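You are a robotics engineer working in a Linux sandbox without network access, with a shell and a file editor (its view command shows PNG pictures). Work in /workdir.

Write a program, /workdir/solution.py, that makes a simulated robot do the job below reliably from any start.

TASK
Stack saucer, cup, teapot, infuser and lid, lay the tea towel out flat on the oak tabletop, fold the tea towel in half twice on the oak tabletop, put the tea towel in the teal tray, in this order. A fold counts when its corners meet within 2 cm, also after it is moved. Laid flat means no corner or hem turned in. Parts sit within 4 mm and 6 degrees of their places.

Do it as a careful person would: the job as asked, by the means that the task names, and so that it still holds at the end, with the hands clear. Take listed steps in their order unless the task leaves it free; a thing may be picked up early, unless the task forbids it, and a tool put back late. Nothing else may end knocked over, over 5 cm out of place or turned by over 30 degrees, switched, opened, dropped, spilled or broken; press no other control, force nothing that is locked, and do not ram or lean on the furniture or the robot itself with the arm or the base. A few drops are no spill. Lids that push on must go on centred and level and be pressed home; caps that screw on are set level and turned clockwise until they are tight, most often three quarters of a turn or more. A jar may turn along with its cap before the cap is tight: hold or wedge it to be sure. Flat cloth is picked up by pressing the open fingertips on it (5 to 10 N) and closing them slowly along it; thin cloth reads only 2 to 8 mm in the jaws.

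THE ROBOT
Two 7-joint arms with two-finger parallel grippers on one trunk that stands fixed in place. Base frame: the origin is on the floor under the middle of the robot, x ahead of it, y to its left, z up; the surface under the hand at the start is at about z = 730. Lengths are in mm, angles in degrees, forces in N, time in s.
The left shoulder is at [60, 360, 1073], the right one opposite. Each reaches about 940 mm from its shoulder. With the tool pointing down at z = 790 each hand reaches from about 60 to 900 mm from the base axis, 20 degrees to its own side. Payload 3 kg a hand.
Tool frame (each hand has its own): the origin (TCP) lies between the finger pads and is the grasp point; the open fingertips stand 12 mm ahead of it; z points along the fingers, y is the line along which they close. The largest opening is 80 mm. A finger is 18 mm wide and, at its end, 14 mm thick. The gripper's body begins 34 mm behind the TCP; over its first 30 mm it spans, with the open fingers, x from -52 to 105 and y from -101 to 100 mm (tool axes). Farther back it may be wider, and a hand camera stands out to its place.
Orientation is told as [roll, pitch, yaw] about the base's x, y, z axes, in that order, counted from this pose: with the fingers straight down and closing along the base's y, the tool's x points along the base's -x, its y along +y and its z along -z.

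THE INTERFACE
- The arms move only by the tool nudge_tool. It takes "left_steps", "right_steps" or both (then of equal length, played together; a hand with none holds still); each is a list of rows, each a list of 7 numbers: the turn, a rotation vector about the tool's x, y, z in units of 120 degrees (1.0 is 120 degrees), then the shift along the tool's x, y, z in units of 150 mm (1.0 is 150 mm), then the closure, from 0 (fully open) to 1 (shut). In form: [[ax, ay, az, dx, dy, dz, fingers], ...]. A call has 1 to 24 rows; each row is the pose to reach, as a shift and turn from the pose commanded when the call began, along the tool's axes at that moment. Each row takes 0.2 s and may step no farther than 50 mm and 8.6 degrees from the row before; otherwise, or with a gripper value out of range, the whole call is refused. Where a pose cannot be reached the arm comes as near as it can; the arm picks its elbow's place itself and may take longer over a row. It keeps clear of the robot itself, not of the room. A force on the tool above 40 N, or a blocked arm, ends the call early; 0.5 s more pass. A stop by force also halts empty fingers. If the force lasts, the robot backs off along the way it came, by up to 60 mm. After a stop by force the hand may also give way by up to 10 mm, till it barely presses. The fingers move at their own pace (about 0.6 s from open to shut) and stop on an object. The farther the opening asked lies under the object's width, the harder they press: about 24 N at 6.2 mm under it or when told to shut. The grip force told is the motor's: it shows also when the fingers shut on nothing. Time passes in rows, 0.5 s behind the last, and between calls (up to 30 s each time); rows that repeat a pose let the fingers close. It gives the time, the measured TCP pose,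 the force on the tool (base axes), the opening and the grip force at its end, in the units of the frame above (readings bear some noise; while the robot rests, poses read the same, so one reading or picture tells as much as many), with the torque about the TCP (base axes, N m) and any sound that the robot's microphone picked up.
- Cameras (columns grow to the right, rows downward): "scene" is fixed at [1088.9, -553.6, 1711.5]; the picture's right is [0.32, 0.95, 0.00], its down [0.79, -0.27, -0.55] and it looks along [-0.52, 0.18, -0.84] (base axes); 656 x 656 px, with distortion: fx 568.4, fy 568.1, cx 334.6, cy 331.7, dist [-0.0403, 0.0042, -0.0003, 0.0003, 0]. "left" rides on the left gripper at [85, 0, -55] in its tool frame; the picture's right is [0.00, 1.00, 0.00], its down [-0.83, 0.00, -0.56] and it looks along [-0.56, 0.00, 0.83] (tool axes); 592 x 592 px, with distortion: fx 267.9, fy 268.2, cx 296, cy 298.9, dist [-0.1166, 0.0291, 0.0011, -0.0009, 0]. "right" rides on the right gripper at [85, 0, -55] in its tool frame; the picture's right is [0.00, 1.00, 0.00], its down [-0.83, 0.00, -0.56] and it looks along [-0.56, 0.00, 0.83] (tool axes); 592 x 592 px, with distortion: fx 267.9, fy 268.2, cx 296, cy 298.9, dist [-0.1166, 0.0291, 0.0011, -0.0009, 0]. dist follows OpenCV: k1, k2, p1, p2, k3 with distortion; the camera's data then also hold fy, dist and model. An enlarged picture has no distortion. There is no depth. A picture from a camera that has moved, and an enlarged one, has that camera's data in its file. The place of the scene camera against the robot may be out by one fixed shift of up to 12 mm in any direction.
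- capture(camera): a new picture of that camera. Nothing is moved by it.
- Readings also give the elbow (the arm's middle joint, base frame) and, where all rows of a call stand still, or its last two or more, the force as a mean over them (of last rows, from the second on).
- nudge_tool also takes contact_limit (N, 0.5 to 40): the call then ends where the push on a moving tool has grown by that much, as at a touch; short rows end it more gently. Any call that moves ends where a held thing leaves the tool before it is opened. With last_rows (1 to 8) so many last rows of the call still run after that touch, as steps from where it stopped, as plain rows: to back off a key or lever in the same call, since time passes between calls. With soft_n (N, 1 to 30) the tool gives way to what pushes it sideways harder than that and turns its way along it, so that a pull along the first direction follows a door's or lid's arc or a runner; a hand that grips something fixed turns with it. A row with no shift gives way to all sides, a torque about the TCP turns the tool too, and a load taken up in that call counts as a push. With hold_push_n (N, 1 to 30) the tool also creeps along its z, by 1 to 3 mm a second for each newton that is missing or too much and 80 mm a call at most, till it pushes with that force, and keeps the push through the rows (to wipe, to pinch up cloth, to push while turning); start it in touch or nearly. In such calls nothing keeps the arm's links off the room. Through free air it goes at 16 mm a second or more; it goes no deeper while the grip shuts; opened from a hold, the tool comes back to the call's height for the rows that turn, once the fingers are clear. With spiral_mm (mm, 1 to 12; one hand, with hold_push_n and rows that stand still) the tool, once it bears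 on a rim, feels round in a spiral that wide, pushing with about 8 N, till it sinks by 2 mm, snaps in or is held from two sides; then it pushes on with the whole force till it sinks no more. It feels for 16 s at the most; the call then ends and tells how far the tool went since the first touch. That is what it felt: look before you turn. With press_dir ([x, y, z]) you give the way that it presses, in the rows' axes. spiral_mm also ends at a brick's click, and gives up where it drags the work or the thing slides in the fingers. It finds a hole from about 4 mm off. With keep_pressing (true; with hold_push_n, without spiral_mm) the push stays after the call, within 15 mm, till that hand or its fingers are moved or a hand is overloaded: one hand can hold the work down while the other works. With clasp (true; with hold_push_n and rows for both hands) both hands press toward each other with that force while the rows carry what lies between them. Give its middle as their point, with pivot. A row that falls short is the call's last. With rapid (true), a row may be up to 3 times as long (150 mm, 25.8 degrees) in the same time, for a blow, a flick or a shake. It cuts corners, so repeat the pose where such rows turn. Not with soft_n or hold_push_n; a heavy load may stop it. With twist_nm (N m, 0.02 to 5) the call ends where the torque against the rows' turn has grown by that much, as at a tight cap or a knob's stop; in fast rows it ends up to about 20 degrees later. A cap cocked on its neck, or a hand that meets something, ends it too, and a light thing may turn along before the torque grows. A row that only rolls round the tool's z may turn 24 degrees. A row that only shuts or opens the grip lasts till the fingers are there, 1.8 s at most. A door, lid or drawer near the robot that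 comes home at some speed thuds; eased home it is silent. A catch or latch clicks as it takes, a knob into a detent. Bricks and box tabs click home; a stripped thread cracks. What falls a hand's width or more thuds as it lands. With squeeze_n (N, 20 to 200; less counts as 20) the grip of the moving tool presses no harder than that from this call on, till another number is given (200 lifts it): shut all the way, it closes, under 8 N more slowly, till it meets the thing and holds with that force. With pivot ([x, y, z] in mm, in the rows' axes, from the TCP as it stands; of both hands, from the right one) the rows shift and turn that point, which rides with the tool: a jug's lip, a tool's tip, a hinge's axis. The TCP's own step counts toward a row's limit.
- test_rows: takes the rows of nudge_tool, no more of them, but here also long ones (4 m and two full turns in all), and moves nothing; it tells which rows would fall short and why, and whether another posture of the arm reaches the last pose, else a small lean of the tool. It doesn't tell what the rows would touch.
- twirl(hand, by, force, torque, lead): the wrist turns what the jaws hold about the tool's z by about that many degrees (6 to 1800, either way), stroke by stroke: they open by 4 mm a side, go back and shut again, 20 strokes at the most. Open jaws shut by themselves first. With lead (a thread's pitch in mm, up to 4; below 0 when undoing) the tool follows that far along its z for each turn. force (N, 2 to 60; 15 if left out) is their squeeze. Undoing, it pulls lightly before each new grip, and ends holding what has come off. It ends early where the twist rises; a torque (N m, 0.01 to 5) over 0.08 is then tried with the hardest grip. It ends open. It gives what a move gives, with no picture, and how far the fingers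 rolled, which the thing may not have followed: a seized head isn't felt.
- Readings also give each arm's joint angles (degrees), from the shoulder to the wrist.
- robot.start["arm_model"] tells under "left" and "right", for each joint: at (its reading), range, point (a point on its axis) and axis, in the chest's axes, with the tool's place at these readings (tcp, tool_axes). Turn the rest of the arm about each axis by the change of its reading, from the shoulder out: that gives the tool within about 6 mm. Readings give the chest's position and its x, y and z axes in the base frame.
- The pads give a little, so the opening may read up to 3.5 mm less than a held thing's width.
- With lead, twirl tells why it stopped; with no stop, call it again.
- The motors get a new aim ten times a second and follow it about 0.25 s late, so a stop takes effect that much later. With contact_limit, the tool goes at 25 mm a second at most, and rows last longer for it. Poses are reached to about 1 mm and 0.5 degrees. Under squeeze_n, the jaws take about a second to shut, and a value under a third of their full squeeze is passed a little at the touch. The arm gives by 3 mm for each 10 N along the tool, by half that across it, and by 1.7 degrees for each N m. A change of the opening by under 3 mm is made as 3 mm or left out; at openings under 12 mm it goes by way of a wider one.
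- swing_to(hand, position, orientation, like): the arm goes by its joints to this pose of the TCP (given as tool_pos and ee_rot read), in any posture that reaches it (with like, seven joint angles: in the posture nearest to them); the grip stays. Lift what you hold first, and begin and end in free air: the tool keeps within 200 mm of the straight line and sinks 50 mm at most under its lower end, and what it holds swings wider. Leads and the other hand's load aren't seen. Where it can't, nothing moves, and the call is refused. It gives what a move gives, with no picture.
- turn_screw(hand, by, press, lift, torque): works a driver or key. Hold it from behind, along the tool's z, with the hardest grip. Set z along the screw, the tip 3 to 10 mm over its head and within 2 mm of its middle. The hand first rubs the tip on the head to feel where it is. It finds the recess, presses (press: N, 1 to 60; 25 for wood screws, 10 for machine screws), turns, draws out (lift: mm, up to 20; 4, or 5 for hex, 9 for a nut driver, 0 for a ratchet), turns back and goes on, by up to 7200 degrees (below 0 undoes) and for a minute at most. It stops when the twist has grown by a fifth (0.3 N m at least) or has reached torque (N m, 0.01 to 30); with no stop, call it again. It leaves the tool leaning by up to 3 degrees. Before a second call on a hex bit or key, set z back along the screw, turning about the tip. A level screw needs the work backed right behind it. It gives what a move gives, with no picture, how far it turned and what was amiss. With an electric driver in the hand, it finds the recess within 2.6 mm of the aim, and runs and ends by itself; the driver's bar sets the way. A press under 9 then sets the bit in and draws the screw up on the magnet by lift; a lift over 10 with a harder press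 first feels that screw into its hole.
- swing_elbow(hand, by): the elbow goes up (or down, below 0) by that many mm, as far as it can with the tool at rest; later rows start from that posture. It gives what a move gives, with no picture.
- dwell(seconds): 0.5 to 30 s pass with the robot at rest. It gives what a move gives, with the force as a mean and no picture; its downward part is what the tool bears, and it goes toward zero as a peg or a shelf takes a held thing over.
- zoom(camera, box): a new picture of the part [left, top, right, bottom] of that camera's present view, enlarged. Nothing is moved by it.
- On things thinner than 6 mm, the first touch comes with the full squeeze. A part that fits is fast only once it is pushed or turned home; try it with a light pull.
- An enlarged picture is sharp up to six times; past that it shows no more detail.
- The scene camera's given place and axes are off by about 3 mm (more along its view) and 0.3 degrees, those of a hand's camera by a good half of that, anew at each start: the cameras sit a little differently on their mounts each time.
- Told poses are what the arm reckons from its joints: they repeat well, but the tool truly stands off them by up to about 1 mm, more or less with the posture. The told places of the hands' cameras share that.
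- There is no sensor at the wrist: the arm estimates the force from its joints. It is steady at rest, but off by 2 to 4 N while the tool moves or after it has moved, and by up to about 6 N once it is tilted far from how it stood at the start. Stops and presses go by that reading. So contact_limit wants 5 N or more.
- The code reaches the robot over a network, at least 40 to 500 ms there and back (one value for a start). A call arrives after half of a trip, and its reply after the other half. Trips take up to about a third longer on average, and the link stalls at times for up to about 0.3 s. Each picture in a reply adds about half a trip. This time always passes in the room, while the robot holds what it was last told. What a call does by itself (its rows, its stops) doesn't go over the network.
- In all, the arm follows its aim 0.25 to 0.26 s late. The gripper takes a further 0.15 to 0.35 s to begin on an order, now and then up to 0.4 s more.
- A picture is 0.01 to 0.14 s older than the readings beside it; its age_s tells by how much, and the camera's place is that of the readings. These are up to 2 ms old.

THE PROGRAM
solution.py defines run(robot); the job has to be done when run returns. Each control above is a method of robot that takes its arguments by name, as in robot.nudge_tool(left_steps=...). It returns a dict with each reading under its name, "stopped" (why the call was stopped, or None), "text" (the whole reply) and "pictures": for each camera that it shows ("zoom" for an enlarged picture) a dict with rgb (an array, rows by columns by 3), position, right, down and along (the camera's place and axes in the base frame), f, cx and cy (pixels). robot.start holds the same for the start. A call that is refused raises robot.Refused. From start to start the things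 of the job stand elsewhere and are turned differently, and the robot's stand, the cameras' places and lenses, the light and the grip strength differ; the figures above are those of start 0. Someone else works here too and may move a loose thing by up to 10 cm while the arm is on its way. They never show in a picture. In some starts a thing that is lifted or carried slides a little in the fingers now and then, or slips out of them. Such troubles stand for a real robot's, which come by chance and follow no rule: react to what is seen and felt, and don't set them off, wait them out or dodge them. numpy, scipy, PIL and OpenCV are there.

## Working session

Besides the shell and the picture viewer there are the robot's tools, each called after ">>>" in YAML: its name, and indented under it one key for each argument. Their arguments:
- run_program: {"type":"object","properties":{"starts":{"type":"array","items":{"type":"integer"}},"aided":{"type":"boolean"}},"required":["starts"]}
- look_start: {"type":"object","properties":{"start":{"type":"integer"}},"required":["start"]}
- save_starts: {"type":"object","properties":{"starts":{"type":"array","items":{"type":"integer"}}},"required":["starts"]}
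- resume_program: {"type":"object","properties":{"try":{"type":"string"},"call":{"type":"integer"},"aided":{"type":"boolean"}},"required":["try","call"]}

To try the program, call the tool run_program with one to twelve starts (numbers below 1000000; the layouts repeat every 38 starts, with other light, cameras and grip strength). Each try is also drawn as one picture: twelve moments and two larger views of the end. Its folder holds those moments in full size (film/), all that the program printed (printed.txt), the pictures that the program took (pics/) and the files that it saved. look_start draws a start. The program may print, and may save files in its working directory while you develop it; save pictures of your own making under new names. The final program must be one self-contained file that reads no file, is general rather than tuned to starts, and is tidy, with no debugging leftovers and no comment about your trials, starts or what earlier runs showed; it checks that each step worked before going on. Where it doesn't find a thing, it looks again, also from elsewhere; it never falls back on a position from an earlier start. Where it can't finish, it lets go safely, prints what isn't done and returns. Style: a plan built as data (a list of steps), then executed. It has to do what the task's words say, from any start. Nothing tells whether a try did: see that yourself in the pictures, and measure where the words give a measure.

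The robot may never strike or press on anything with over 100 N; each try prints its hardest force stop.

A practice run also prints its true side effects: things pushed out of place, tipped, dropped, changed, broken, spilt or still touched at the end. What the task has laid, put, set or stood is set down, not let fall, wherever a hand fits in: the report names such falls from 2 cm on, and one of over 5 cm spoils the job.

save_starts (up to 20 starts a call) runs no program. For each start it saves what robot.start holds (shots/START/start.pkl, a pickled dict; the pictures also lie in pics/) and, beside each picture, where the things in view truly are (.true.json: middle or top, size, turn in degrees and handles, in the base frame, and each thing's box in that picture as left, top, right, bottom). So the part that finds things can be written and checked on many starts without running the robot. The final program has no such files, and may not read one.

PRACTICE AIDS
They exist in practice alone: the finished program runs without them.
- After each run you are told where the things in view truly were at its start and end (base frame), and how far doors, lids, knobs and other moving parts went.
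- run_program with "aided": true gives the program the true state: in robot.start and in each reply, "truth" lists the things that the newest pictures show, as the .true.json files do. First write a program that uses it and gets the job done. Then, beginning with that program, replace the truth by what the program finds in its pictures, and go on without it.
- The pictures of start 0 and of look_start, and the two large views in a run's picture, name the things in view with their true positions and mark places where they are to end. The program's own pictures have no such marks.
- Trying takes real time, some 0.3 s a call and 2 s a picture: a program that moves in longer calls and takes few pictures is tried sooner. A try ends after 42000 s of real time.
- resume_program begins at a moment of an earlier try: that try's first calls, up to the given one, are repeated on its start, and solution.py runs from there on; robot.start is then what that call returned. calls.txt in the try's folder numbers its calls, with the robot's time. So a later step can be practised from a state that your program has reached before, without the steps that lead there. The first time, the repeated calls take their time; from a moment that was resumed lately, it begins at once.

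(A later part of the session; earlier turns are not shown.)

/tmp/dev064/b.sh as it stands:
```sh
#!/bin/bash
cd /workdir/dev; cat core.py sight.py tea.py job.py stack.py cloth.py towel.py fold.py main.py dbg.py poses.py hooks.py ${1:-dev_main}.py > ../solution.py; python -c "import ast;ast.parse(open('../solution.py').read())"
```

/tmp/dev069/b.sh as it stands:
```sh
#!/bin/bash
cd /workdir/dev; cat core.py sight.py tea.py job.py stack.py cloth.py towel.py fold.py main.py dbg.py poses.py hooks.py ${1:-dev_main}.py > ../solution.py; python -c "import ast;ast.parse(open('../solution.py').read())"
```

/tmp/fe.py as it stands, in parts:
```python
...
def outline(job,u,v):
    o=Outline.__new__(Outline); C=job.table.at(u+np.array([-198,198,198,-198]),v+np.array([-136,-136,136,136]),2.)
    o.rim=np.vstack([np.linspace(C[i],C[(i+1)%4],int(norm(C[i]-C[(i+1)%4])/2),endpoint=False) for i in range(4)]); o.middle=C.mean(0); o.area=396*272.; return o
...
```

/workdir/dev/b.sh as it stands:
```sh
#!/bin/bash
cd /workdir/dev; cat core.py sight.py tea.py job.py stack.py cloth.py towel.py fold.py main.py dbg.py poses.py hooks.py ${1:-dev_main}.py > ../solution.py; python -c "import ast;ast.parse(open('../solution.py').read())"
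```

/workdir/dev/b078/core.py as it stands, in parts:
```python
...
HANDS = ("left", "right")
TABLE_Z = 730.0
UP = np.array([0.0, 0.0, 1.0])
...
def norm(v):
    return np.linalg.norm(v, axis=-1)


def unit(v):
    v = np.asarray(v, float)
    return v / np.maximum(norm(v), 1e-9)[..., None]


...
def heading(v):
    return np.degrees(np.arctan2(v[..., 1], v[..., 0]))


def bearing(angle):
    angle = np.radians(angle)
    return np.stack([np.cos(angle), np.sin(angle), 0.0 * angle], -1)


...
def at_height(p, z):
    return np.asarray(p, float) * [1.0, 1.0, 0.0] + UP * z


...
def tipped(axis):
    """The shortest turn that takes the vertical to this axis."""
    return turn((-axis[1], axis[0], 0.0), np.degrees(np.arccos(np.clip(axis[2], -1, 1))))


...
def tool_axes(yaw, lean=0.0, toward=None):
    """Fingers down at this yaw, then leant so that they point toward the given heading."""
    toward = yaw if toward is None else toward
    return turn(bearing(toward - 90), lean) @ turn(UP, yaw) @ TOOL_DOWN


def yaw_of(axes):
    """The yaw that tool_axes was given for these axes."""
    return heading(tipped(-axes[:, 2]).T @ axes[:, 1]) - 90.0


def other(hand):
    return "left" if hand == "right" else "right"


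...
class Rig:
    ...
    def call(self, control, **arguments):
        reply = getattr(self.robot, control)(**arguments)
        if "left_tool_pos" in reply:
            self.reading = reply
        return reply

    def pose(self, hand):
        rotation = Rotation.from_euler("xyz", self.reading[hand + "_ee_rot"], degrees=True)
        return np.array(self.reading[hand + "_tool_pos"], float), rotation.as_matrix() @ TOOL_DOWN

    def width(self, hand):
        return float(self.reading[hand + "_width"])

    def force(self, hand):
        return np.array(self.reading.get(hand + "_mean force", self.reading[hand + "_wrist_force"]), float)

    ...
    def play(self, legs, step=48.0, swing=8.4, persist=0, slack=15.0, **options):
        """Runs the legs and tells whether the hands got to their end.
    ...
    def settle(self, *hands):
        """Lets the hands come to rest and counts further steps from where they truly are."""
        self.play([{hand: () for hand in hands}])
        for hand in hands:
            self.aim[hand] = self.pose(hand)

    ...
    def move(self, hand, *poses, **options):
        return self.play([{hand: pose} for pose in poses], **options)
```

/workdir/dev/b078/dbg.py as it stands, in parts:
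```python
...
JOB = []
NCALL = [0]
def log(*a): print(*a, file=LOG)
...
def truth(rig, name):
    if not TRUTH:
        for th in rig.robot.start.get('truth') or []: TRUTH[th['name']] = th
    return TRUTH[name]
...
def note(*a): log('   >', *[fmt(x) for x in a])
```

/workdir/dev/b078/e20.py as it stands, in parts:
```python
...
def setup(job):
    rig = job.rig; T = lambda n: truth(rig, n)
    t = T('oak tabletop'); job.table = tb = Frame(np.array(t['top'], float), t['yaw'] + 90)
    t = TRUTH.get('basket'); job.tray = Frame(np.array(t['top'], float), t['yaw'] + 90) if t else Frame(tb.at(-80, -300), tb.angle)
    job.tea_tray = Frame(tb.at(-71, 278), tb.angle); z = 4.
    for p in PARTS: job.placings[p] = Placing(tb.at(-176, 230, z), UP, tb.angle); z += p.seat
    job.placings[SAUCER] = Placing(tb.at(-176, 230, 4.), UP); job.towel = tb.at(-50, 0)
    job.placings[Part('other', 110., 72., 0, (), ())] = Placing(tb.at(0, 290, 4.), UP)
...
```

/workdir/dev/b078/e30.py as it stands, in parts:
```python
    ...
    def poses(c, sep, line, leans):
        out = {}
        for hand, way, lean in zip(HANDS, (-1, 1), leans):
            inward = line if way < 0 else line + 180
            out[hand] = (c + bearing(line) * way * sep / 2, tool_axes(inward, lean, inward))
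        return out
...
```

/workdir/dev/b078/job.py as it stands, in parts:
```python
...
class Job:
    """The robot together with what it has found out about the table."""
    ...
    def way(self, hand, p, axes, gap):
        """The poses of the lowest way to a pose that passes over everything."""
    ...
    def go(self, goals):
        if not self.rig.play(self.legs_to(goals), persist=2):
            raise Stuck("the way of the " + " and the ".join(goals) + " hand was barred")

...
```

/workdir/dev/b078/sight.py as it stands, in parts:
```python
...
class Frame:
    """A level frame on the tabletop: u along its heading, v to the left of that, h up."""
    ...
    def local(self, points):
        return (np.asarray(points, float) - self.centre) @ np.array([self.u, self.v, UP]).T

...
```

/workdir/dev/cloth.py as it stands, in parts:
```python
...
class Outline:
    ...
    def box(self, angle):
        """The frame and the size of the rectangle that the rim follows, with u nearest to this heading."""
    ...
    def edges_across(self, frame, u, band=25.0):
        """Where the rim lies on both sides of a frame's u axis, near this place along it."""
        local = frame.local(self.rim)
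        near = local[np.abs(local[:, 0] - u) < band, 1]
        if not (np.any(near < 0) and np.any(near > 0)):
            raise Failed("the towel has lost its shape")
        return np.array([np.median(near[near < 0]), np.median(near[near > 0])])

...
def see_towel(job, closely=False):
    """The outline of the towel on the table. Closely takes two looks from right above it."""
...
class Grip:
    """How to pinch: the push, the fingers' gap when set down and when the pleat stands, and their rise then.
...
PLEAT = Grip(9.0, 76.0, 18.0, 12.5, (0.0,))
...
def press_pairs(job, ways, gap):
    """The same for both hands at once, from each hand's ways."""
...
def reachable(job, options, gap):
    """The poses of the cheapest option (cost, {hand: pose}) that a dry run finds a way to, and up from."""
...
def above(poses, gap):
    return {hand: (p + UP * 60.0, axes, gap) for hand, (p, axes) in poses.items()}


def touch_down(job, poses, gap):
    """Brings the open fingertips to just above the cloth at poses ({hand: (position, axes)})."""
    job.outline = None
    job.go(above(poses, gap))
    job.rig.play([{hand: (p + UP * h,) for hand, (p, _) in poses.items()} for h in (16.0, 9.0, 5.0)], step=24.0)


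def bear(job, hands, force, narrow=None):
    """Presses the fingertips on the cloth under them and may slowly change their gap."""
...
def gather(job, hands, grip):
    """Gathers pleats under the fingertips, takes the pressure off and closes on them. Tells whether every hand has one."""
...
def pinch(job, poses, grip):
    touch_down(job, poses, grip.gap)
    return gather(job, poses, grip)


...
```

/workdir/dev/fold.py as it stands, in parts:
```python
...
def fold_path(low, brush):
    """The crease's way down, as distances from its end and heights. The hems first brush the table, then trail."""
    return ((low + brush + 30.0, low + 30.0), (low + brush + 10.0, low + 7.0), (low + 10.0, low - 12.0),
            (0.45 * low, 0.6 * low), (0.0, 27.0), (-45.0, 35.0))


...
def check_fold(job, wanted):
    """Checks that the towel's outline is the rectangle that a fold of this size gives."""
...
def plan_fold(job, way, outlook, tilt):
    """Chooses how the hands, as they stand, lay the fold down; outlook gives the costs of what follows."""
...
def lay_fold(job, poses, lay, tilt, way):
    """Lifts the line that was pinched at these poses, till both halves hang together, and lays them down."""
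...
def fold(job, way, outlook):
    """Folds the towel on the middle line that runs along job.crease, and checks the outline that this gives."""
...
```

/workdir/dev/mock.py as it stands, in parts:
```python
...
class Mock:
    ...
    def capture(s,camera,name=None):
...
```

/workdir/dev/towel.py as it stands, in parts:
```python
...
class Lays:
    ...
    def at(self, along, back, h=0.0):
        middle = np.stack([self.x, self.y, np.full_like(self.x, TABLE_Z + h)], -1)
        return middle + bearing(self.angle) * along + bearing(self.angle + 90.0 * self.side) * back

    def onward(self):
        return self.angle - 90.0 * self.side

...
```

View /workdir/view/a.png

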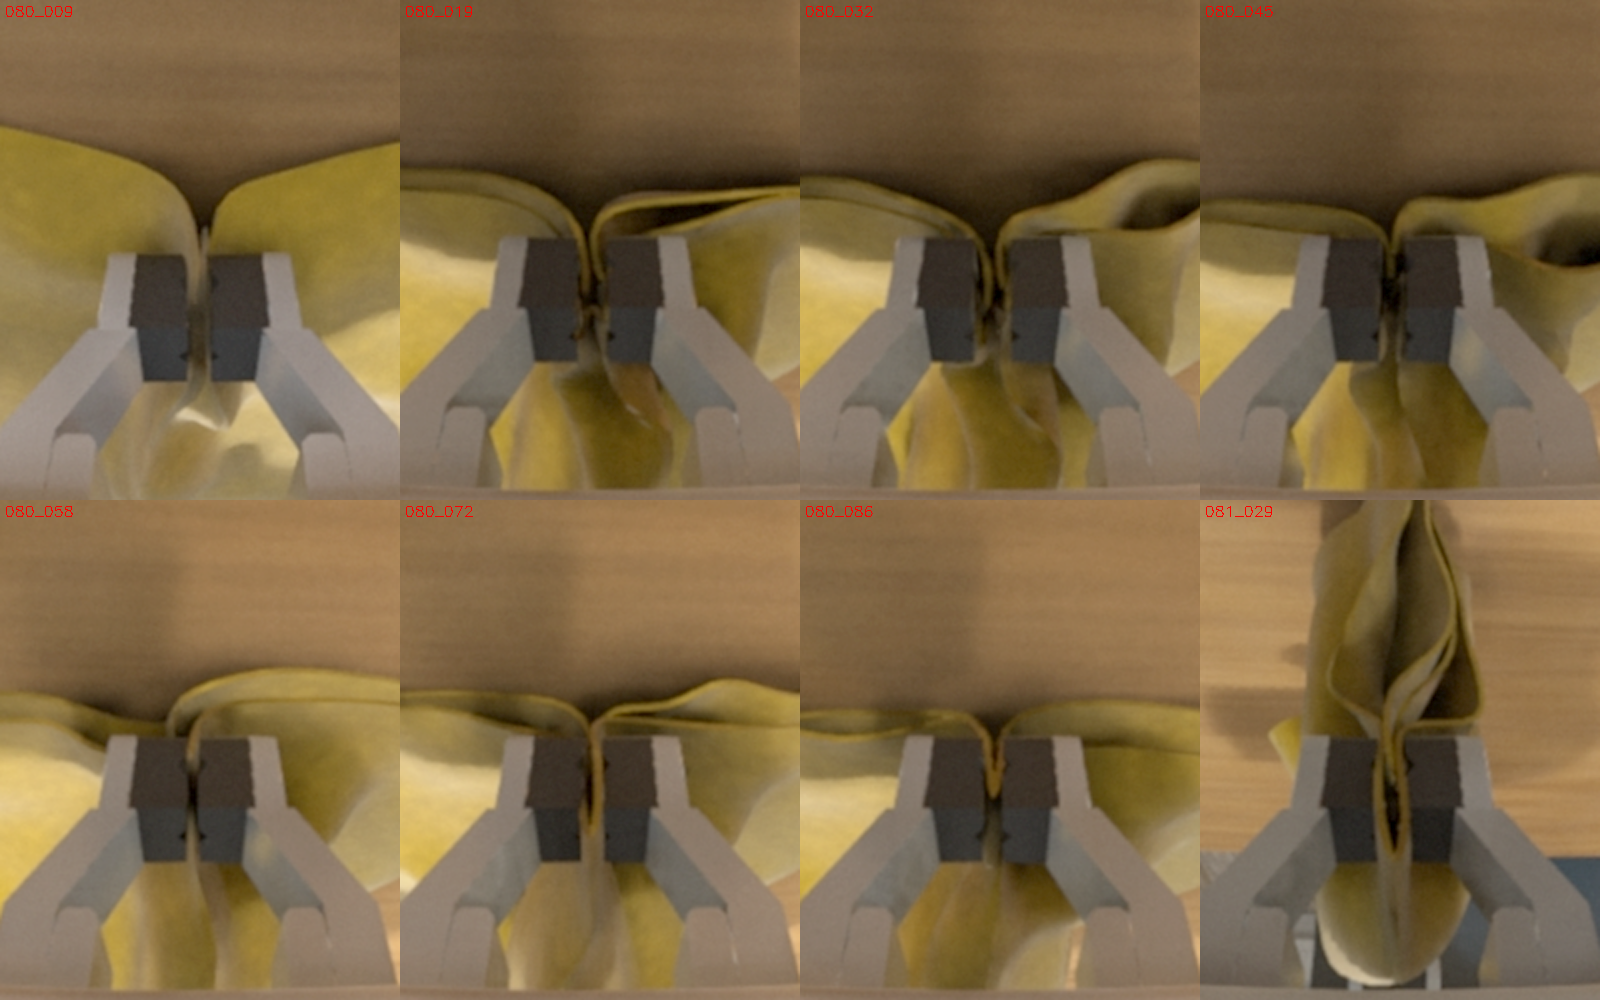

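```bash
cd /workdir; cat > dev/e48.py <<'E'

RUN = int(re.search(r'(\d+)_start', os.getcwd()).group(1))
DEEP = Grip(9.0, 76.0, 18.0, 2.6, (0.0,))
def res(job, what, hem, snap=True):
    rig = job.rig
    if snap: rig.capture(hem)
    else: rig.call('capture', camera='scene')
    L = Frame(rig.pose(hem)[0], job.crease).local(np.array(truth(rig, 'tea towel')['own_corners'], float))
    log('   > RES', what, '#%d' % NCALL[0], 'v O%4d%4d I%4d%4d' % tuple(np.round(L[[0, 1, 3, 2], 1])), 'u', L[[0, 1, 3, 2], 0].round(), 'z', L[[0, 1, 3, 2], 2].round(), [(rig.width(h), rig.reading[h + '_finger_force']) for h in (hem, other(hem))])
def pinch_x(job, poses, H, mode, grip):
    rig = job.rig
    second, first = sorted(HANDS, key=lambda hand: poses[hand][0] @ bearing(job.crease))
    pinch(job, {first: poses[first]}, grip)
    (p, axes), line = rig.aim[first], at_height(poses[second][0] - poses[first][0], 0.0)
    top = p + UP * H + unit(line) * (norm(line) - np.sqrt(norm(line) ** 2 - H ** 2) - 2.0)
    axes = tipped(-unit(unit(line) * (0.55 if H > 80 else 0.25) - UP)) @ tool_axes(yaw_of(axes))
    rig.move(first, (top, axes), step=20.0, persist=2)
    one = {second: poses[second]}
    touch_down(job, one, grip.gap); res(job, 'down', second)
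    if mode == 'air':
        rig.play([{second: (poses[second][0] + UP * 4.0, None, 18.0), 'rows': 12}]); res(job, 'narrow', second)
        rig.play([{second: (None, None, 0.0), 'rows': 3}, {second: ()}], persist=2)
    else:
        bear(job, one, grip.push, grip.narrow); res(job, 'narrow', second)
        rig.settle(second); q = rig.aim[second][0] + UP * grip.rise
        rig.play([{second: (q + UP * 0.4 * np.clip(rig.force(second)[2], 0, 9),), 'rows': 2}]); rig.settle(second)
        rig.play([{second: (q,)}, {second: (None, None, 0.0), 'rows': 3}, {second: ()}], persist=2)
    res(job, 'shut', second)
def study(job): pass
def run(robot):
    global SECOND_FOLD
    try:
        job = Job(robot); JOB.append(job); setup(job); rig = job.rig
        rig.gap = dict(left=54.0, right=54.0)
        C = np.array(truth(rig, 'tea towel')['own_corners'], float).mean(0)
        hem, cre = sorted(HANDS, key=lambda h: norm(rig.aim[h][0] - C))
        job.crease = heading(rig.aim[cre][0] - rig.aim[hem][0]); job.towel = at_height((rig.aim[cre][0] + rig.aim[hem][0]) / 2, TABLE_Z)
        job.outline = true_outline_folded(job)
        H, mode, grip, inset, low = VARIANTS[(RUN - 82) % len(VARIANTS)]; note('VARIANT', H, mode, grip, inset)
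        SECOND_FOLD = replace(SECOND_FOLD, pinching=partial(pinch_x, H=H, mode=mode, grip=grip), insets=(inset, 19.0), path=fold_path(low, 85.0), tilt=32.0)
        fold(job, SECOND_FOLD, partial(boarding_cost, job))
    except Exception:
        import traceback; log(traceback.format_exc()[-200:])
def true_outline_folded(job): return see_towel(job, closely=True)
def peek(job, way):
    C = np.array(truth(job.rig, 'tea towel')['own_corners'], float).mean(0)
    hem = min(HANDS, key=lambda h: norm(job.rig.pose(h)[0] - C)); res(job, 'hang', hem)
VARIANTS = [(64.0, 'press', DEEP, 24.0, 102.0), (100.0, 'air', DEEP, 34.0, 108.0), (64.0, 'press', replace(DEEP, narrow=9.0), 24.0, 102.0), (100.0, 'press', DEEP, 24.0, 98.0)]
E
bash dev/b.sh e48
```

```text
(no output)
```

>>> resume_program:
  try: "072_start620"
  call: 296
  aided: true

```text
start 620: the program ran to its end; ended at 562 s after 42 calls; force stops 0; side effects: none; picture: runs/082_start620/film.png
truly, at the start (base frame, mm): blue-rimmed saucer middle [392.0, 152.0, 741.0], turned -45.0 degrees; wide teacup middle [488.0, 248.0, 759.0], turned 135.0 degrees; little teapot middle [496.0, 364.0, 770.0], turned -45.0 degrees; tea infuser middle [355.0, 288.0, 758.0], turned -45.0 degrees; teapot lid middle [293.0, 227.0, 748.0], turned -45.0 degrees; tea towel middle [610.0, 62.0, 748.0], its own corners [[541.0, 33.0, 731.0], [546.0, -38.0, 731.0], [641.0, -14.0, 759.0], [624.0, 179.0, 752.0]], 24% lying open; oak tabletop top [680.0, 114.0, 730.0], turned -45.0 degrees; basket top [817.0, -166.0, 734.0], turned -47.0 degrees; wooden tea tray middle [433.0, 260.0, 737.0], turned -45.0 degrees; teal tray middle [817.0, -166.0, 747.0], turned -47.0 degrees; coffee mill drawer middle [811.0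, 589.0, 944.0], slid to -0.0 (shut 0.0, open 70.0); coffee mill middle [792.0, 608.0, 982.0], turned 45.0 degrees
truly, at the end (base frame, mm): blue-rimmed saucer middle [392.0, 152.0, 741.0], turned -45.0 degrees; wide teacup middle [383.0, 141.0, 764.0], turned -135.0 degrees; little teapot middle [392.0, 150.0, 817.0], turned 47.0 degrees; tea infuser middle [390.0, 151.0, 837.0], turned -46.0 degrees; teapot lid middle [390.0, 151.0, 869.0], turned -93.0 degrees; tea towel middle [631.0, 18.0, 740.0], its own corners [[673.0, -81.0, 731.0], [655.0, -82.0, 735.0], [635.0, -96.0, 731.0], [650.0, -94.0, 731.0]], 26% lying open; oak tabletop top [680.0, 114.0, 730.0], turned -45.0 degrees; basket top [817.0, -166.0, 734.0], turned -47.0 degrees; pepper mill middle [594.0, 750.0, 960.0], turned 45.0 degrees; pepper mill crank middle [619.0, 774.0, 1044.0], turned to 0.0 degrees (shut 0.0, open 360.0); teal tray middle [817.0, -166.0, 747.0], turned -47.0 degrees
truly, parts that move: coffee mill drawer slides from 0 (shut) to 70 (open) mm: -0 at the start, -0 to -0 on the way, -0 at the end; pepper mill crank turns from 0 (shut) to 360 (open) degrees: 0 at the start, 0 to 0 on the way, 0 at the end
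```

>>> resume_program:
  try: "072_start620"
  call: 296
  aided: true

```text
start 620: the program ran to its end; ended at 544 s after 28 calls; force stops 0; side effects: ts towel is still touched; picture: runs/083_start620/film.png
truly, at the start (base frame, mm): blue-rimmed saucer middle [392.0, 152.0, 741.0], turned -45.0 degrees; wide teacup middle [488.0, 248.0, 759.0], turned 135.0 degrees; little teapot middle [496.0, 364.0, 770.0], turned -45.0 degrees; tea infuser middle [355.0, 288.0, 758.0], turned -45.0 degrees; teapot lid middle [293.0, 227.0, 748.0], turned -45.0 degrees; tea towel middle [610.0, 62.0, 748.0], its own corners [[541.0, 33.0, 731.0], [546.0, -38.0, 731.0], [641.0, -14.0, 759.0], [624.0, 179.0, 752.0]], 24% lying open; oak tabletop top [680.0, 114.0, 730.0], turned -45.0 degrees; basket top [817.0, -166.0, 734.0], turned -47.0 degrees; wooden tea tray middle [433.0, 260.0, 737.0], turned -45.0 degrees; teal tray middle [817.0, -166.0, 747.0], turned -47.0 degrees; coffee mill drawer middle [811.0, 589.0, 944.0], slid to -0.0 (shut 0.0, open 70.0); coffee mill middle [792.0, 608.0, 982.0], turned 45.0 degrees
truly, at the end (base frame, mm): blue-rimmed saucer middle [392.0, 152.0, 741.0], turned -45.0 degrees; wide teacup middle [383.0, 141.0, 764.0], turned -135.0 degrees; little teapot middle [392.0, 150.0, 817.0], turned 47.0 degrees; tea infuser middle [390.0, 151.0, 837.0], turned -46.0 degrees; teapot lid middle [390.0, 151.0, 869.0], turned -93.0 degrees; tea towel middle [676.0, 72.0, 788.0], its own corners [[740.0, -21.0, 731.0], [589.0, 130.0, 732.0], [594.0, 134.0, 731.0], [733.0, -24.0, 731.0]], 19% lying open; oak tabletop top [680.0, 114.0, 730.0], turned -45.0 degrees; basket top [817.0, -166.0, 734.0], turned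 -47.0 degrees; teal tray middle [817.0, -166.0, 747.0], turned -47.0 degrees; wooden tea tray middle [433.0, 260.0, 737.0], turned -45.0 degrees; cover board middle [974.0, 72.0, 607.0], turned -45.0 degrees
truly, parts that move: coffee mill drawer slides from 0 (shut) to 70 (open) mm: -0 at the start, -0 to -0 on the way, -0 at the end
```

```bash
cd /workdir; for r in 082 083; do echo == $r; grep -E "^   > (MISS|VAR|RES)|Error|Failed|Stuck|STOP" runs/${r}_*/log.txt | cut -c1-200; done
```

```text
== 082
   > VARIANT 64.00 press Grip(push=9.0, gap=76.0, narrow=18.0, rise=2.6, shut=(0.0,), least=0.6, most=inf) 24.00
   > RES down #22 v O-124 132 I-124 136 u [16. 39. 16. 44.] z [4. 2. 1. 1.] [(75.8, 0.1), (3.8, 37.0)]
   > RES narrow #24 v O -98 110 I-101 115 u [ 2. 21.  3. 25.] z [5. 2. 1. 1.] [(16.8, 1.3), (3.8, 37.5)]
   > RES shut #29 v O-106 101 I-110 114 u [ 7. 21.  9. 29.] z [5. 2. 1. 1.] [(2.5, 36.4), (3.8, 37.0)]
   > MISS pinched [[106,-10,5],[-101,5,2],[-115,12,1],[110,-8,1]] f1 [6,16] max 225 top 93 w [3.8, 2.5] t 540.3
   > RES hang #31 v O -28   0 I -10   2 u [-2.  1.  1. 10.] z [23. 34.  8.  4.] [(2.5, 37.0), (3.8, 37.1)]
   > MISS down [[18,-7,1],[8,1,4],[-19,5,1],[-7,0,1]] f1 [26,27] max 38 top 49 w [3.8, 2.2] t 548.6
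   > MISS fold [[19,-9,1],[6,3,5],[-18,7,1],[-6,-2,1]] f1 [26,25] max 40 top 45 w [] t 561.7
    raise Failed("the towel's edges do not meet")
<run_path>.Failed: the towel's edges do not meet
== 083
   > VARIANT 100.00 air Grip(push=9.0, gap=76.0, narrow=18.0, rise=2.6, shut=(0.0,), least=0.6, most=inf) 34.00
   > RES down #23 v O-127 115 I-125 117 u [27. 48. 22. 53.] z [2. 2. 1. 1.] [(75.8, 0.1), (6.2, 7.6)]
   > RES narrow #25 v O-120 117 I-116 117 u [20. 49. 17. 56.] z [2. 2. 1. 1.] [(16.5, 0.2), (6.2, 8.2)]
   > RES shut #27 v O-120 117 I-117 117 u [21. 49. 17. 56.] z [2. 2. 1. 1.] [(0.0, 29.0), (6.2, 7.1)]
   > MISS pinched [[-119,14,2],[117,-13,2],[118,-20,1],[-116,19,1]] f1 [5,6] max 239 top 129 w [6.2] t 542.5
    raise Failed("the towel slipped out of the fingers")
<run_path>.Failed: the towel slipped out of the fingers
```

```bash
cd /workdir; cat > /tmp/jaw.py <<'E'
import sys,cv2,numpy as np,glob
ims=[]
for a in sys.argv[2:]:
    r,n=a.split(':'); f=glob.glob('/workdir/runs/%s*/shots/%03d.png'%(r,int(n)))[0]
    im=cv2.imread(f)[215:500,116:476]; im=cv2.resize(im,None,fx=1.1,fy=1.1,interpolation=cv2.INTER_CUBIC); im=np.clip(255*(im/255.)**0.7,0,255).astype(np.uint8); cv2.putText(im,a,(4,16),0,0.5,(0,0,255),1); ims.append(im)
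c=int(sys.argv[1]); ims+=[np.zeros_like(ims[0])]*(-len(ims)%c)
cv2.imwrite('/workdir/view/a.png',np.vstack([np.hstack(ims[i:i+c]) for i in range(0,len(ims),c)]))
E
python /tmp/jaw.py 4 082:22 082:24 082:29 082:31 083:23 083:25 083:27
```

```text
(no output)
```

View /workdir/view/a.png

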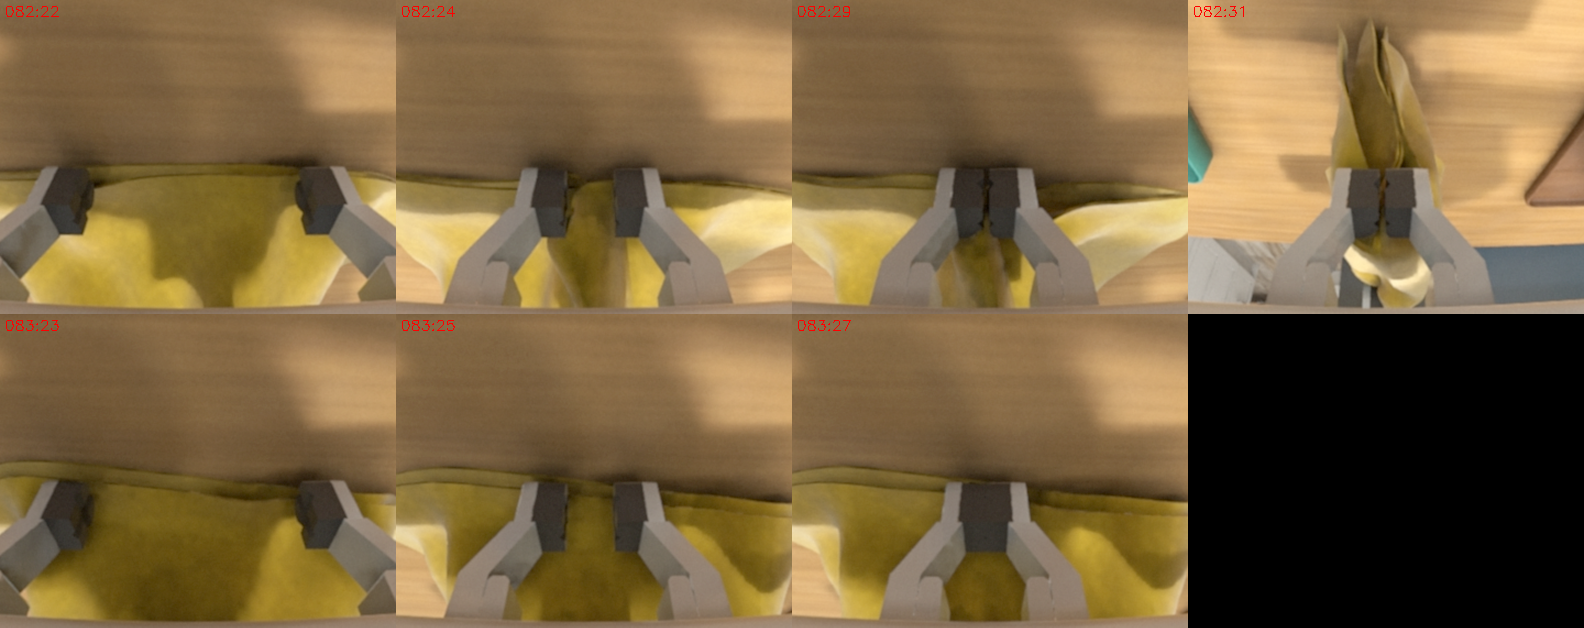

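```bash
cd /workdir; cat > dev/e49.py <<'E'

RUN = int(re.search(r'(\d+)_start', os.getcwd()).group(1))
def res(job, what, hem):
    rig = job.rig; rig.capture(hem)
    L = Frame(rig.pose(hem)[0], job.crease).local(np.array(truth(rig, 'tea towel')['own_corners'], float))
    log('   > RES', what, '#%d' % NCALL[0], 'v O%4d%4d I%4d%4d' % tuple(np.round(L[[0, 1, 3, 2], 1])), 'u', L[[0, 1, 3, 2], 0].round(), 'z', L[[0, 1, 3, 2], 2].round(), [(rig.width(h), rig.reading[h + '_finger_force']) for h in (hem, other(hem))])
def study(job): pass
def fold_tuck(job, way, inset, grip):
    rig = job.rig; frame, size = job.outline.box(job.crease)
    ends = [frame.at(u, job.outline.edges_across(frame, u * 0.8).mean()) for u in (size[0] / 2 - np.array([inset, 14.0 + (grip.gap - grip.narrow) / 2])) * (-1, 1)]
    ways = [[(0.0, ends[0], frame.angle + 90.0)], [(0.0, ends[1], frame.angle)]]
    options = [x for order in (ways, ways[::-1]) for x in press_pairs(job, dict(zip(HANDS, order)), 60.0)]
    poses = reachable(job, options, PLEAT.gap)
    hem, cre = sorted(HANDS, key=lambda hand: poses[hand][0] @ frame.u)
    job.go(above(poses, PLEAT.gap))
    for tilt in (way.tilt, 12.0):
        with suppress(Stuck):
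            lay = plan_fold(job, way, partial(boarding_cost, job), tilt); break
    note('tilt', tilt)
    touch_down(job, {hem: poses[hem]}, grip.gap); res(job, 'down', hem)
    gather(job, {hem: poses[hem]}, grip); res(job, 'shut', hem)
    pinch(job, {cre: poses[cre]}, PLEAT); res(job, 'both', hem)
    job.crease = float(lay.onward())
    lay_fold(job, poses, lay, tilt, way)
    job.towel = lay.at(0.0, way.size[0] / 2 - 20.0)
    job.outline = see_towel(job, closely=True)
    check_fold(job, way.size)
def run(robot):
    try:
        job = Job(robot); JOB.append(job); setup(job); rig = job.rig
        rig.gap = dict(left=54.0, right=54.0)
        C = np.array(truth(rig, 'tea towel')['own_corners'], float).mean(0)
        hem, cre = sorted(HANDS, key=lambda h: norm(rig.aim[h][0] - C))
        job.crease = heading(rig.aim[cre][0] - rig.aim[hem][0]); job.towel = at_height((rig.aim[cre][0] + rig.aim[hem][0]) / 2, TABLE_Z)
        job.outline = see_towel(job, closely=True)
        inset, grip = VARIANTS[(RUN - 84) % len(VARIANTS)]; note('VARIANT', inset, grip)
        fold_tuck(job, replace(SECOND_FOLD, path=fold_path(122.0, 85.0), tilt=32.0), inset, grip)
    except Exception:
        import traceback; log(traceback.format_exc()[-400:])
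def peek(job, way):
    C = np.array(truth(job.rig, 'tea towel')['own_corners'], float).mean(0)
    hem = min(HANDS, key=lambda h: norm(job.rig.pose(h)[0] - C)); res(job, 'hang', hem); res(job, 'hang', other(hem))
VARIANTS = [(14.0, Grip(9.0, 45.0, 16.0, 2.6, (0.0,))), (22.0, Grip(9.0, 62.0, 16.0, 2.6, (0.0,)))]
E
bash dev/b.sh e49
```

```text
(no output)
```

>>> resume_program:
  try: "072_start620"
  call: 296
  aided: true

```text
start 620: the program ran to its end; ended at 559 s after 43 calls; force stops 0; side effects: none; picture: runs/084_start620/film.png
truly, at the start (base frame, mm): blue-rimmed saucer middle [392.0, 152.0, 741.0], turned -45.0 degrees; wide teacup middle [488.0, 248.0, 759.0], turned 135.0 degrees; little teapot middle [496.0, 364.0, 770.0], turned -45.0 degrees; tea infuser middle [355.0, 288.0, 758.0], turned -45.0 degrees; teapot lid middle [293.0, 227.0, 748.0], turned -45.0 degrees; tea towel middle [610.0, 62.0, 748.0], its own corners [[541.0, 33.0, 731.0], [546.0, -38.0, 731.0], [641.0, -14.0, 759.0], [624.0, 179.0, 752.0]], 24% lying open; oak tabletop top [680.0, 114.0, 730.0], turned -45.0 degrees; basket top [817.0, -166.0, 734.0], turned -47.0 degrees; wooden tea tray middle [433.0, 260.0, 737.0], turned -45.0 degrees; teal tray middle [817.0, -166.0, 747.0], turned -47.0 degrees; coffee mill drawer middle [811.0, 589.0, 944.0], slid to -0.0 (shut 0.0, open 70.0); coffee mill middle [792.0, 608.0, 982.0], turned 45.0 degrees
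truly, at the end (base frame, mm): blue-rimmed saucer middle [392.0, 152.0, 741.0], turned -45.0 degrees; wide teacup middle [383.0, 141.0, 764.0], turned -135.0 degrees; little teapot middle [392.0, 150.0, 817.0], turned 47.0 degrees; tea infuser middle [390.0, 151.0, 837.0], turned -46.0 degrees; teapot lid middle [390.0, 151.0, 869.0], turned -93.0 degrees; tea towel middle [588.0, -1.0, 743.0], its own corners [[491.0, -93.0, 731.0], [478.0, -27.0, 731.0], [507.0, 91.0, 731.0], [510.0, 39.0, 734.0]], 30% lying open; oak tabletop top [680.0, 114.0, 730.0], turned -45.0 degrees; basket top [817.0, -166.0, 734.0], turned -47.0 degrees; pepper mill middle [594.0, 750.0, 960.0], turned 45.0 degrees; pepper mill crank middle [619.0, 774.0, 1044.0], turned to 0.0 degrees (shut 0.0, open 360.0); teal tray middle [817.0, -166.0, 747.0], turned -47.0 degrees
truly, parts that move: coffee mill drawer slides from 0 (shut) to 70 (open) mm: -0 at the start, -0 to -0 on the way, -0 at the end; pepper mill crank turns from 0 (shut) to 360 (open) degrees: 0 at the start, 0 to 0 on the way, 0 at the end; coffee mill crank turns from 0 (shut) to 360 (open) degrees: -0 at the start, -0 to -0 on the way, -0 at the end
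```

```bash
cd /workdir; for r in 084; do echo == $r; grep -E "^   > (MISS|VAR|RES|reach|tilt)|Error|Failed|Stuck|STOP" runs/${r}_*/log.txt | cut -c1-200; done; cat dev/towel.py | sed -n 1,330p
```

```text
== 084
   > VARIANT 14.00 Grip(push=9.0, gap=45.0, narrow=16.0, rise=2.6, shut=(0.0,), least=0.6, most=inf)
   > reach 0 44.32 ((l [-7.8, -24.7] -177.46 12.00) (r [-165.5, -31.8] -87.46 0.08))
   > tilt 32.00
   > RES down #14 v O-136 138 I-134 142 u [-15. -13. -10.  -8.] z [5. 1. 1. 1.] [(44.8, 0.0), (77.0, 0.1)]
   > RES shut #20 v O-131 133 I-134 141 u [-32. -29. -23. -22.] z [3. 1. 1. 1.] [(2.5, 37.5), (77.0, 0.0)]
   > RES both #28 v O-133 134 I-134 141 u [-12.  -7.  -8.  -4.] z [5. 2. 1. 1.] [(2.5, 36.9), (4.2, 37.4)]
   > RES hang #30 v O -27 -24 I  33  32 u [ 39. -30.  26. -76.] z [57. 53.  1.  1.] [(2.5, 36.4), (4.2, 37.2)]
   > RES hang #31 v O-183-180 I-123-125 u [ 58. -12.  34. -67.] z [57. 52.  1.  1.] [(4.2, 37.2), (2.5, 36.4)]
   > MISS down [[63,-72,1],[8,-33,1],[-54,70,1],[-17,35,5]] f1 [133,121] max 183 top 39 w [4.5, 2.2] t 543.0
   > MISS fold [[64,-71,1],[8,-34,1],[-55,70,1],[-16,35,4]] f1 [133,122] max 184 top 37 w [] t 559.1
    raise Failed("the towel's edges do not meet")
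<run_path>.Failed: the towel's edges do not meet


# ---------------------------------------------------------------- finding corners in the air

DIAGONAL = 456.0


def beside(tip, toward, back, up, lean):
    return tip - bearing(toward) * back + UP * up, tool_axes(toward, lean)


def approach(hand, tip):
    """The heading along which a hand can best reach up to a point in the air."""
    swing = np.interp(norm((tip - SHOULDER[hand])[:2]), (350.0, 550.0, 650.0, 750.0), (80.0, 60.0, 42.0, 36.0))
    return azimuth(hand, tip) + (swing if hand == "right" else -swing)


def looking_poses(hand, tip):
    side = 1.0 if hand == "right" else -1.0
    return [beside(tip, approach(hand, tip) + side * swing, 215.0, 110.0, 85.0) for swing in (22.0, 0.0, -22.0)]


def reaching_poses(tip, toward):
    """Poses that bring the fingers, pointing upward, round a hanging corner from below."""
    return [beside(tip, toward, *place) for place in ((170.0, -30.0, 120.0), (15.0, -40.0, 125.0), (0.0, 20.0, 125.0))]


def legs_to_look(job, hand, tip):
    first, *rest = looking_poses(hand, tip)
    return [{hand: pose} for pose in job.rig.route(hand, job.rig.aim[hand], first, OPEN) + rest]


def hang_up(job, holder, twist):
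    """Lifts the towel clear of the table, to where the other hand can reach its lower end. Gives that place."""
    taker, options = other(holder), []
    for u, v, h in product(np.arange(-200.0, -39.0, 40.0), np.arange(-100.0, 261.0, 40.0), (300.0, 345.0, 390.0)):
        tip = job.table.at(u, v, h)
        if pointing_for_reach(holder, tip + UP * DIAGONAL)[1]:
            room = min(arm_room(job, taker, *pose) for pose in reaching_poses(tip, approach(taker, tip))[:2])
            distance = norm((tip - SHOULDER[taker])[:2])
            options.append((norm(tip - job.table.at(-100.0, -20.0, 300.0)) / 10.0 + lacking(room, 60.0, 5.0)
                            + lacking(130.0, abs(distance - 570.0), 20.0), tip))
    options.sort(key=lambda option: option[0])
    job.rig.raise_elbows(holder)
    for rank in RANKS[RANKS < len(options)]:
        tip = options[rank][1]
        toward = approach(taker, tip)
        stages = [raised(job, [holder], 300.0), {holder: (tip + UP * DIAGONAL, toward + 180.0 + twist)}]
        reaching = [{taker: pose} for pose in reaching_poses(tip, toward)]
        if job.rig.can(legs_through(job, stages) + legs_to_look(job, taker, tip) + reaching):
            note('station', holder, rank, options[rank][0], job.table.local(tip))
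            convey(job, stages)
            return tip
    raise Stuck("no place was found to hang the towel")


def find_lowest_corner(job, hand, guess):
    """Looks at the hanging towel from three sides, and again if it ends far from the guess or not plainly in a corner."""
    for last in (False, True):
        legs, views = legs_to_look(job, hand, guess), []
        if not job.rig.can(legs):
            break
        for part in (legs[:-2], legs[-2:-1], legs[-1:]):
            job.rig.play(part + [{hand: ()}])
            views.append(job.rig.capture(hand))
            note('look', 'low')
        tip, is_corner = lowest_point(views, guess)
        note('lowest', tip, 'low', is_corner, 'length', norm(tip - job.rig.aim[other(hand)][0]))
        if abs(tip[2] - guess[2]) < 110.0 and (is_corner or last):
            return tip, is_corner
        guess = at_height(guess, np.clip(tip[2] - 30.0, guess[2] + 10.0, guess[2] + 170.0))
    raise Failed("the lower end of the hanging towel was not found")


def levelling_legs(job, taker, tip, toward):
    """Legs that swing two hands from one above the other to side by side, with the tools turning downward."""
    holder = other(taker)
    top = job.rig.aim[holder][0]
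    span, legs = np.clip(norm(top - tip) - 70.0, 250.0, 370.0), []
    for share in (1 / 3, 2 / 3, 1.0):
        line = bearing(toward) * np.sin(share * np.pi / 2) + UP * np.cos(share * np.pi / 2)
        middle = at_height((top + tip) / 2, np.interp(share, (0, 1), ((top + tip)[2] / 2, tip[2] + 120.0)))
        legs.append(poses_of({taker: (middle - line * span / 2, toward), holder: (middle + line * span / 2, toward + 180.0)}))
        if share < 1.0:
            legs[-1][taker] = beside(middle - line * span / 2, toward, 0.0, 0.0, 125.0 * (1.0 - share))
    return legs


def take_lowest_corner(job, holder, twist):
    """Hangs the towel from one hand and takes its lowest corner with the other. Gives how far down that hung."""
    rig, taker = job.rig, other(holder)
    tip, is_corner = find_lowest_corner(job, taker, hang_up(job, holder, twist))
    length = norm(tip - rig.aim[holder][0])
    for swing in (0.0, 12.0, -12.0, 24.0, -24.0):
        toward = approach(taker, tip) + swing
        poses, levelling = reaching_poses(tip, toward), levelling_legs(job, taker, tip, toward)
        if min(arm_room(job, taker, *pose) for pose in poses) > 10.0 and rig.can([{taker: pose} for pose in poses] + levelling):
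            break
    else:
        raise Failed("the hand does not get to the hanging corner")
    rig.move(taker, *poses[:2])
    rig.move(taker, poses[2], (), (None, None, 0.0), step=22.0)
    note('air', swing, rig.width(taker), 'held', rig.capture(taker))
    if not job.holds(taker):
        rig.move(taker, (None, None, OPEN), *poses[1::-1], looking_poses(taker, tip)[1])
        raise Failed("the hanging corner was not gripped")
    if not rig.play(levelling, step=40.0, persist=3) or not all(map(job.holds, HANDS)):
        raise Failed("the towel slipped out of the fingers")
    note('level', 'held')
    job.cornered = job.cornered | {taker} if is_corner else job.cornered - {taker}
    return length


def hand_over(job, keeper):
    """Brings both hands close together high above the table and lets one of them go."""
    rig, hand, path = job.rig, other(keeper), ((0.0, 630.0),)
    span = np.clip(norm(rig.aim["left"][0] - rig.aim["right"][0]) - 10.0, 190.0, 250.0)
    lays = lays_over(job, np.arange(-260.0, -19.0, 40.0), np.arange(-100.0, 121.0, 40.0), np.arange(-150.0, -29.0, 20.0), 1.0)
    here = {hand: p for hand, (p, _) in rig.aim.items()}
    costs = sum(norm(p - here[hand]) for hand, (p, _) in lays.stages(span, path)[0].items()) / 30.0
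    costs += lacking(-job.table.outside(TABLE_HALF, lays.at(0.0, 0.0)), 100.0)
    try:
        lay = best_lay(job, "hand the towel over", lays, costs, span, path)
    except Stuck:
        release(job, [hand], OPEN)
        job.park(hand)
        return
    convey(job, [raised(job, HANDS, LIFT)] + lay.stages(span, path))
    rig.move(hand, (None, None, OPEN))
    p, yaw = lay.stages(510.0, path)[0][hand]
    rig.move(hand, (p, leant_for_reach(hand, p, yaw)))


# ---------------------------------------------------------------- laying the towel out

SHORT_SPAN = 295.0
LIFT = 200.0
FLAT_AT = -73.0
SPREAD = ((405.0, 425.0), (400.0, 392.0), (280.0, 320.0), (125.0, 180.0), (50.0, 108.0), (15.0, 62.0), (0.0, 40.0))


@dataclass
class Trail:
    """How two hands trail the towel on the table: how far apart they are, and their way as distances back and heights.

    hem gives how deep the cloth hangs at distances from the middle between them, and corner where the corner a
    short edge from a hand then lies, from that middle toward the hand and back.
    """
    span: float
    path: tuple
    hem: tuple
    corner: tuple


BY_DIAGONAL = Trail(450.0, ((253.0, 275.0), (245.0, 215.0), (125.0, 150.0), (0.0, 62.0)), ((109.0, 230.0), (222.0, 46.0)), (105.0, 158.0))
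BY_LONG_EDGE = Trail(350.0, ((290.0, 310.0), (282.0, 245.0), (140.0, 165.0), (0.0, 62.0)), ((200.0, 230.0), (262.0, 0.0)), (180.0, 220.0))


def pinching_cost(job, hand, points, spread):
    """A cost for how badly a hand could pinch at points that may turn out so far from these."""
    return (lacking(spare_reach(hand, at_height(points, TABLE_Z + 14.0)), spread - 15.0)
            + lacking(norm((points - SHOULDER[hand])[..., :2]), spread + 420.0, 12.0)
            + lacking(clear_of_trays(job, points), spread + 45.0, 4.0)
            + lacking(-job.table.outside(TABLE_HALF, points), spread + 15.0, 4.0)
            + lacking(clear_of_china(job, points), spread + 70.0, 6.0))


class Lays:
    """Ways for both hands to lay the towel down, moving square to the line between them with the cloth trailing.

    Each has the middle between the hands at its end, the heading from the left hand to the right one, and each
    hand's yaw against that line.
    """

    def __init__(self, *fields):
        self.fields = np.broadcast_arrays(*fields)
        self.x, self.y, self.angle, self.side, *self.grips = self.fields

    def __getitem__(self, index):
        return Lays(*(field[index] for field in self.fields))

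    def at(self, along, back, h=0.0):
        middle = np.stack([self.x, self.y, np.full_like(self.x, TABLE_Z + h)], -1)
        return middle + bearing(self.angle) * along + bearing(self.angle + 90.0 * self.side) * back

    def onward(self):
        return self.angle - 90.0 * self.side

    def stages(self, span, path):
        return [{hand: (self.at(way * span / 2, back, h), self.angle + grip)
                 for hand, way, grip in zip(HANDS, (-1, 1), self.grips)} for back, h in path]


def lays_over(job, us, vs, angles, side):
    u, v, angle = (x.ravel() for x in np.meshgrid(us, vs, angles))
    return Lays(*job.table.at(u, v).T[:2], job.table.angle + angle, side, 0.0, 0.0)


def best_lay(job, what, lays, costs, span, path, twisting=None):
    """Chooses among lays with their costs, and with yaws that twist the cloth little more than is asked by hand."""
    aim = job.rig.aim
    line = heading(aim["right"][0] - aim["left"][0])
    asked = [(twisting or {}).get(hand, 0.0) for hand in HANDS]
    reach = sum(lacking(spare_reach(hand, p), -60.0, 20.0)
                for stage in lays.stages(span, path[::3]) for hand, (p, _) in stage.items())
    best = np.argsort(costs + reach)[:120, None, None]
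    twists = np.meshgrid(*[np.arange(-90.0, 91.0, 30.0)] * 2)
    lays = Lays(*lays[best].fields[:4], *(yaw_of(aim[hand][1]) - line + x + twist for hand, x, twist in zip(HANDS, asked, twists)))
    stages = lays.stages(span, path)
    costs = costs[best] + sum((twist / 20.0) ** 2 for twist in twists) + sum(stage_cost(job, x) for x in stages) / 3
    for hand, x in zip(HANDS, asked):
        roll = wrist_roll(hand, *stages[0][hand]) - wrist_roll(hand, aim[hand][0], yaw_of(aim[hand][1]))
        costs += IMPOSSIBLE * (np.abs(roll - x) > 190.0)
    lift = raised(job, HANDS, LIFT)
    return lays[choose(job, what, costs, lambda index: legs_through(job, [lift] + lays[index].stages(span, path)))]


def hang_taut(job, lay, path, longest):
    """Lifts the towel to the start of a path and pulls it taut. Gives how far apart the hands then are."""
    span = norm(job.rig.aim["left"][0] - job.rig.aim["right"][0])
    convey(job, [raised(job, HANDS, LIFT)] + lay.stages(np.clip(span - 15.0, 190.0, longest - 85.0), path[:1]))
    return stretch(job, longest)


def across_line(pinches, line):
    """Ways to pinch, with a cost where the pleat would not run along a line."""
    return [(cost + 12.0 * np.sin(np.radians(yaw - heading(line))) ** 2, point, yaw) for cost, point, yaw in pinches]


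def take_two(job, pairs, limit=300.0):
    """Pinches the best of some pairs (cost, tip, tip) with both hands. Tells whether they got to one."""
    options = []
    for cost, *tips in pairs:
        for order in (tips, tips[::-1]):
            line = order[1].point - order[0].point
            ways = {hand: across_line(tip.pinches, line) for hand, tip in zip(HANDS, order)}
            turned = lacking(70.0, abs(wrap(heading(line) - job.table.angle + 90.0)), 4.0)
            lifted = crowding(*(arm_balls(hand, tip.point + UP * LIFT, -UP, heading(line)) for hand, tip in zip(HANDS, order)))
            options += [(cost + more + turned + lifted, poses) for more, poses in press_pairs(job, ways, NIP.gap)]
    try:
        poses = reachable(job, [option for option in options if option[0] < limit], NIP.gap)
    except Failed:
        return False
    job.respread += 1
    if not pinch(job, poses, NIP):
        raise Failed("the towel was not gripped by both hands")
    return True


def take_anywhere(job, outline):
    """Pinches the towel with one hand, at best on a square corner far from its middle."""
    ways = [(cost + abs(tip.angle - 90.0) / 6.0 + (240.0 - norm(tip.point - outline.middle)) / 4.0, point, yaw)
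            for tip in outline.tips() for cost, point, yaw in tip.pinches]
    ways += [(110.0, outline.middle, yaw) for yaw in (0.0, 60.0, 120.0)]
    if not pinch(job, reachable(job, [x for hand in HANDS for x in press_poses(job, hand, ways, NIP.gap)], NIP.gap), NIP):
        raise Failed("the towel was not gripped")


def next_corner(lays, trail, keeper, back=None):
    """Where the corner a short edge from the keeper's lies, once the towel has been trailed."""
    return lays.at(trail.corner[0] * (1.0 if keeper == "right" else -1.0), back or trail.corner[1])


def lifting_cost(job, stage):
    """The cost of a stage once the hands have risen from it with the towel."""
    return stage_cost(job, {hand: (at_height(p, TABLE_Z + LIFT), yaw) for hand, (p, yaw) in stage.items()})


def edge_cost(job, keeper, held, yaw, corner, spread):
    """The cost of pinching a corner while the keeper holds the one next to it, and of lifting both."""
    hand, line = other(keeper), heading(held - corner)
    stages = [{hand: (at_height(corner, TABLE_Z + 14.0), line + half_turn), keeper: (held, yaw)} for half_turn in (0.0, 180.0)]
    return pinching_cost(job, hand, corner, spread) + np.min([stage_cost(job, x) + lifting_cost(job, x) for x in stages], 0) / 2


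def plan_trailing(job, trail, trusted):
    """The hand that had best keep its corner, preferably a trusted one, and the ways with their costs to trail the towel.

    Which flap comes out on top changes with the keeper and with the way of trailing, so a choice that has failed is
    not made again at once.
    """
    grid = np.meshgrid(np.arange(-220.0, 161.0, 20.0), np.arange(-180.0, 141.0, 20.0), np.arange(-135.0, -44.0, 15.0), (1.0, -1.0))
    u, v, angle, side = (x.ravel() for x in grid)
    every = Lays(*job.table.at(u, v).T[:2], job.table.angle + angle, side, 0.0, 180.0)
    plans = []
    for keeper in HANDS:
        touchdown = next_corner(every, trail, keeper, trail.path[1][0] + 15.0)
        costs = lacking(np.minimum(-job.table.outside(TABLE_HALF, touchdown), clear_of_trays(job, touchdown)), 50.0, 4.0)
        costs += np.abs(angle + 90.0) / 10.0 + 60.0 * (keeper not in trusted)
        costs += 70.0 * (trail is BY_DIAGONAL and winding(keeper, side) == job.winding)
        for (back, h), along in product(trail.path, np.linspace(-230.0, 230.0, 9)):
            hem = every.at(along, back, h - min(h, np.interp(abs(along), *trail.hem)))
            costs += lacking(clear_of_china(job, hem), 45.0, 5.0)
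        best = np.argsort(costs + pinching_cost(job, other(keeper), next_corner(every, trail, keeper), 40.0))[:900]
        lays = every[best]
        stages = lays.stages(trail.span, trail.path)
        costs = costs[best] + edge_cost(job, keeper, *stages[-1][keeper], next_corner(lays, trail, keeper), 40.0)
        whole = costs + sum(stage_cost(job, stages[i]) for i in (0, 2, 3)) / 3
        best = np.argsort(whole)[:100]
        plans.append((whole.min(), keeper, lays[best], costs[best]))
    note('trail cost', [plan[0] for plan in plans], sorted(trusted), job.winding)
    return min(plans, key=lambda plan: plan[0])[1:]


def winding(keeper, side):
    return side if keeper == "left" else -side


def lay_trailing(job, trail, keeper, lays, costs):
    """Pulls the towel taut between the hands and trails what hangs below on the table. Gives the way it took."""
    lay = best_lay(job, "trail the towel", lays, costs, trail.span, trail.path)
    span = hang_taut(job, lay, trail.path, trail.span + 32.0) - 8.0
    note('crown' if trail is BY_DIAGONAL else 'longedge', 'held', keeper, lay.side)
    if span > DIAGONAL - 2.0:
        job.cornered = set(HANDS)
    convey(job, lay.stages(span, trail.path), step=30.0)
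    return lay


def lean_away(job, keeper, place):
    """Leans the keeper's tool so that its arm leaves room over a place."""
    p, axes = job.rig.aim[keeper]
    for aside in (0.5, 0.25):
        leant = leant_for_reach(keeper, p, yaw_of(axes), unit(at_height(place - p, 0.0)) * aside)
        if job.clearance(p, leant, 0.0, job.posts()) > 20.0 and job.rig.can([{keeper: (p, leant)}]):
            job.rig.move(keeper, (p, leant))
            return


def make_room(job, keeper, corner, edge):
```

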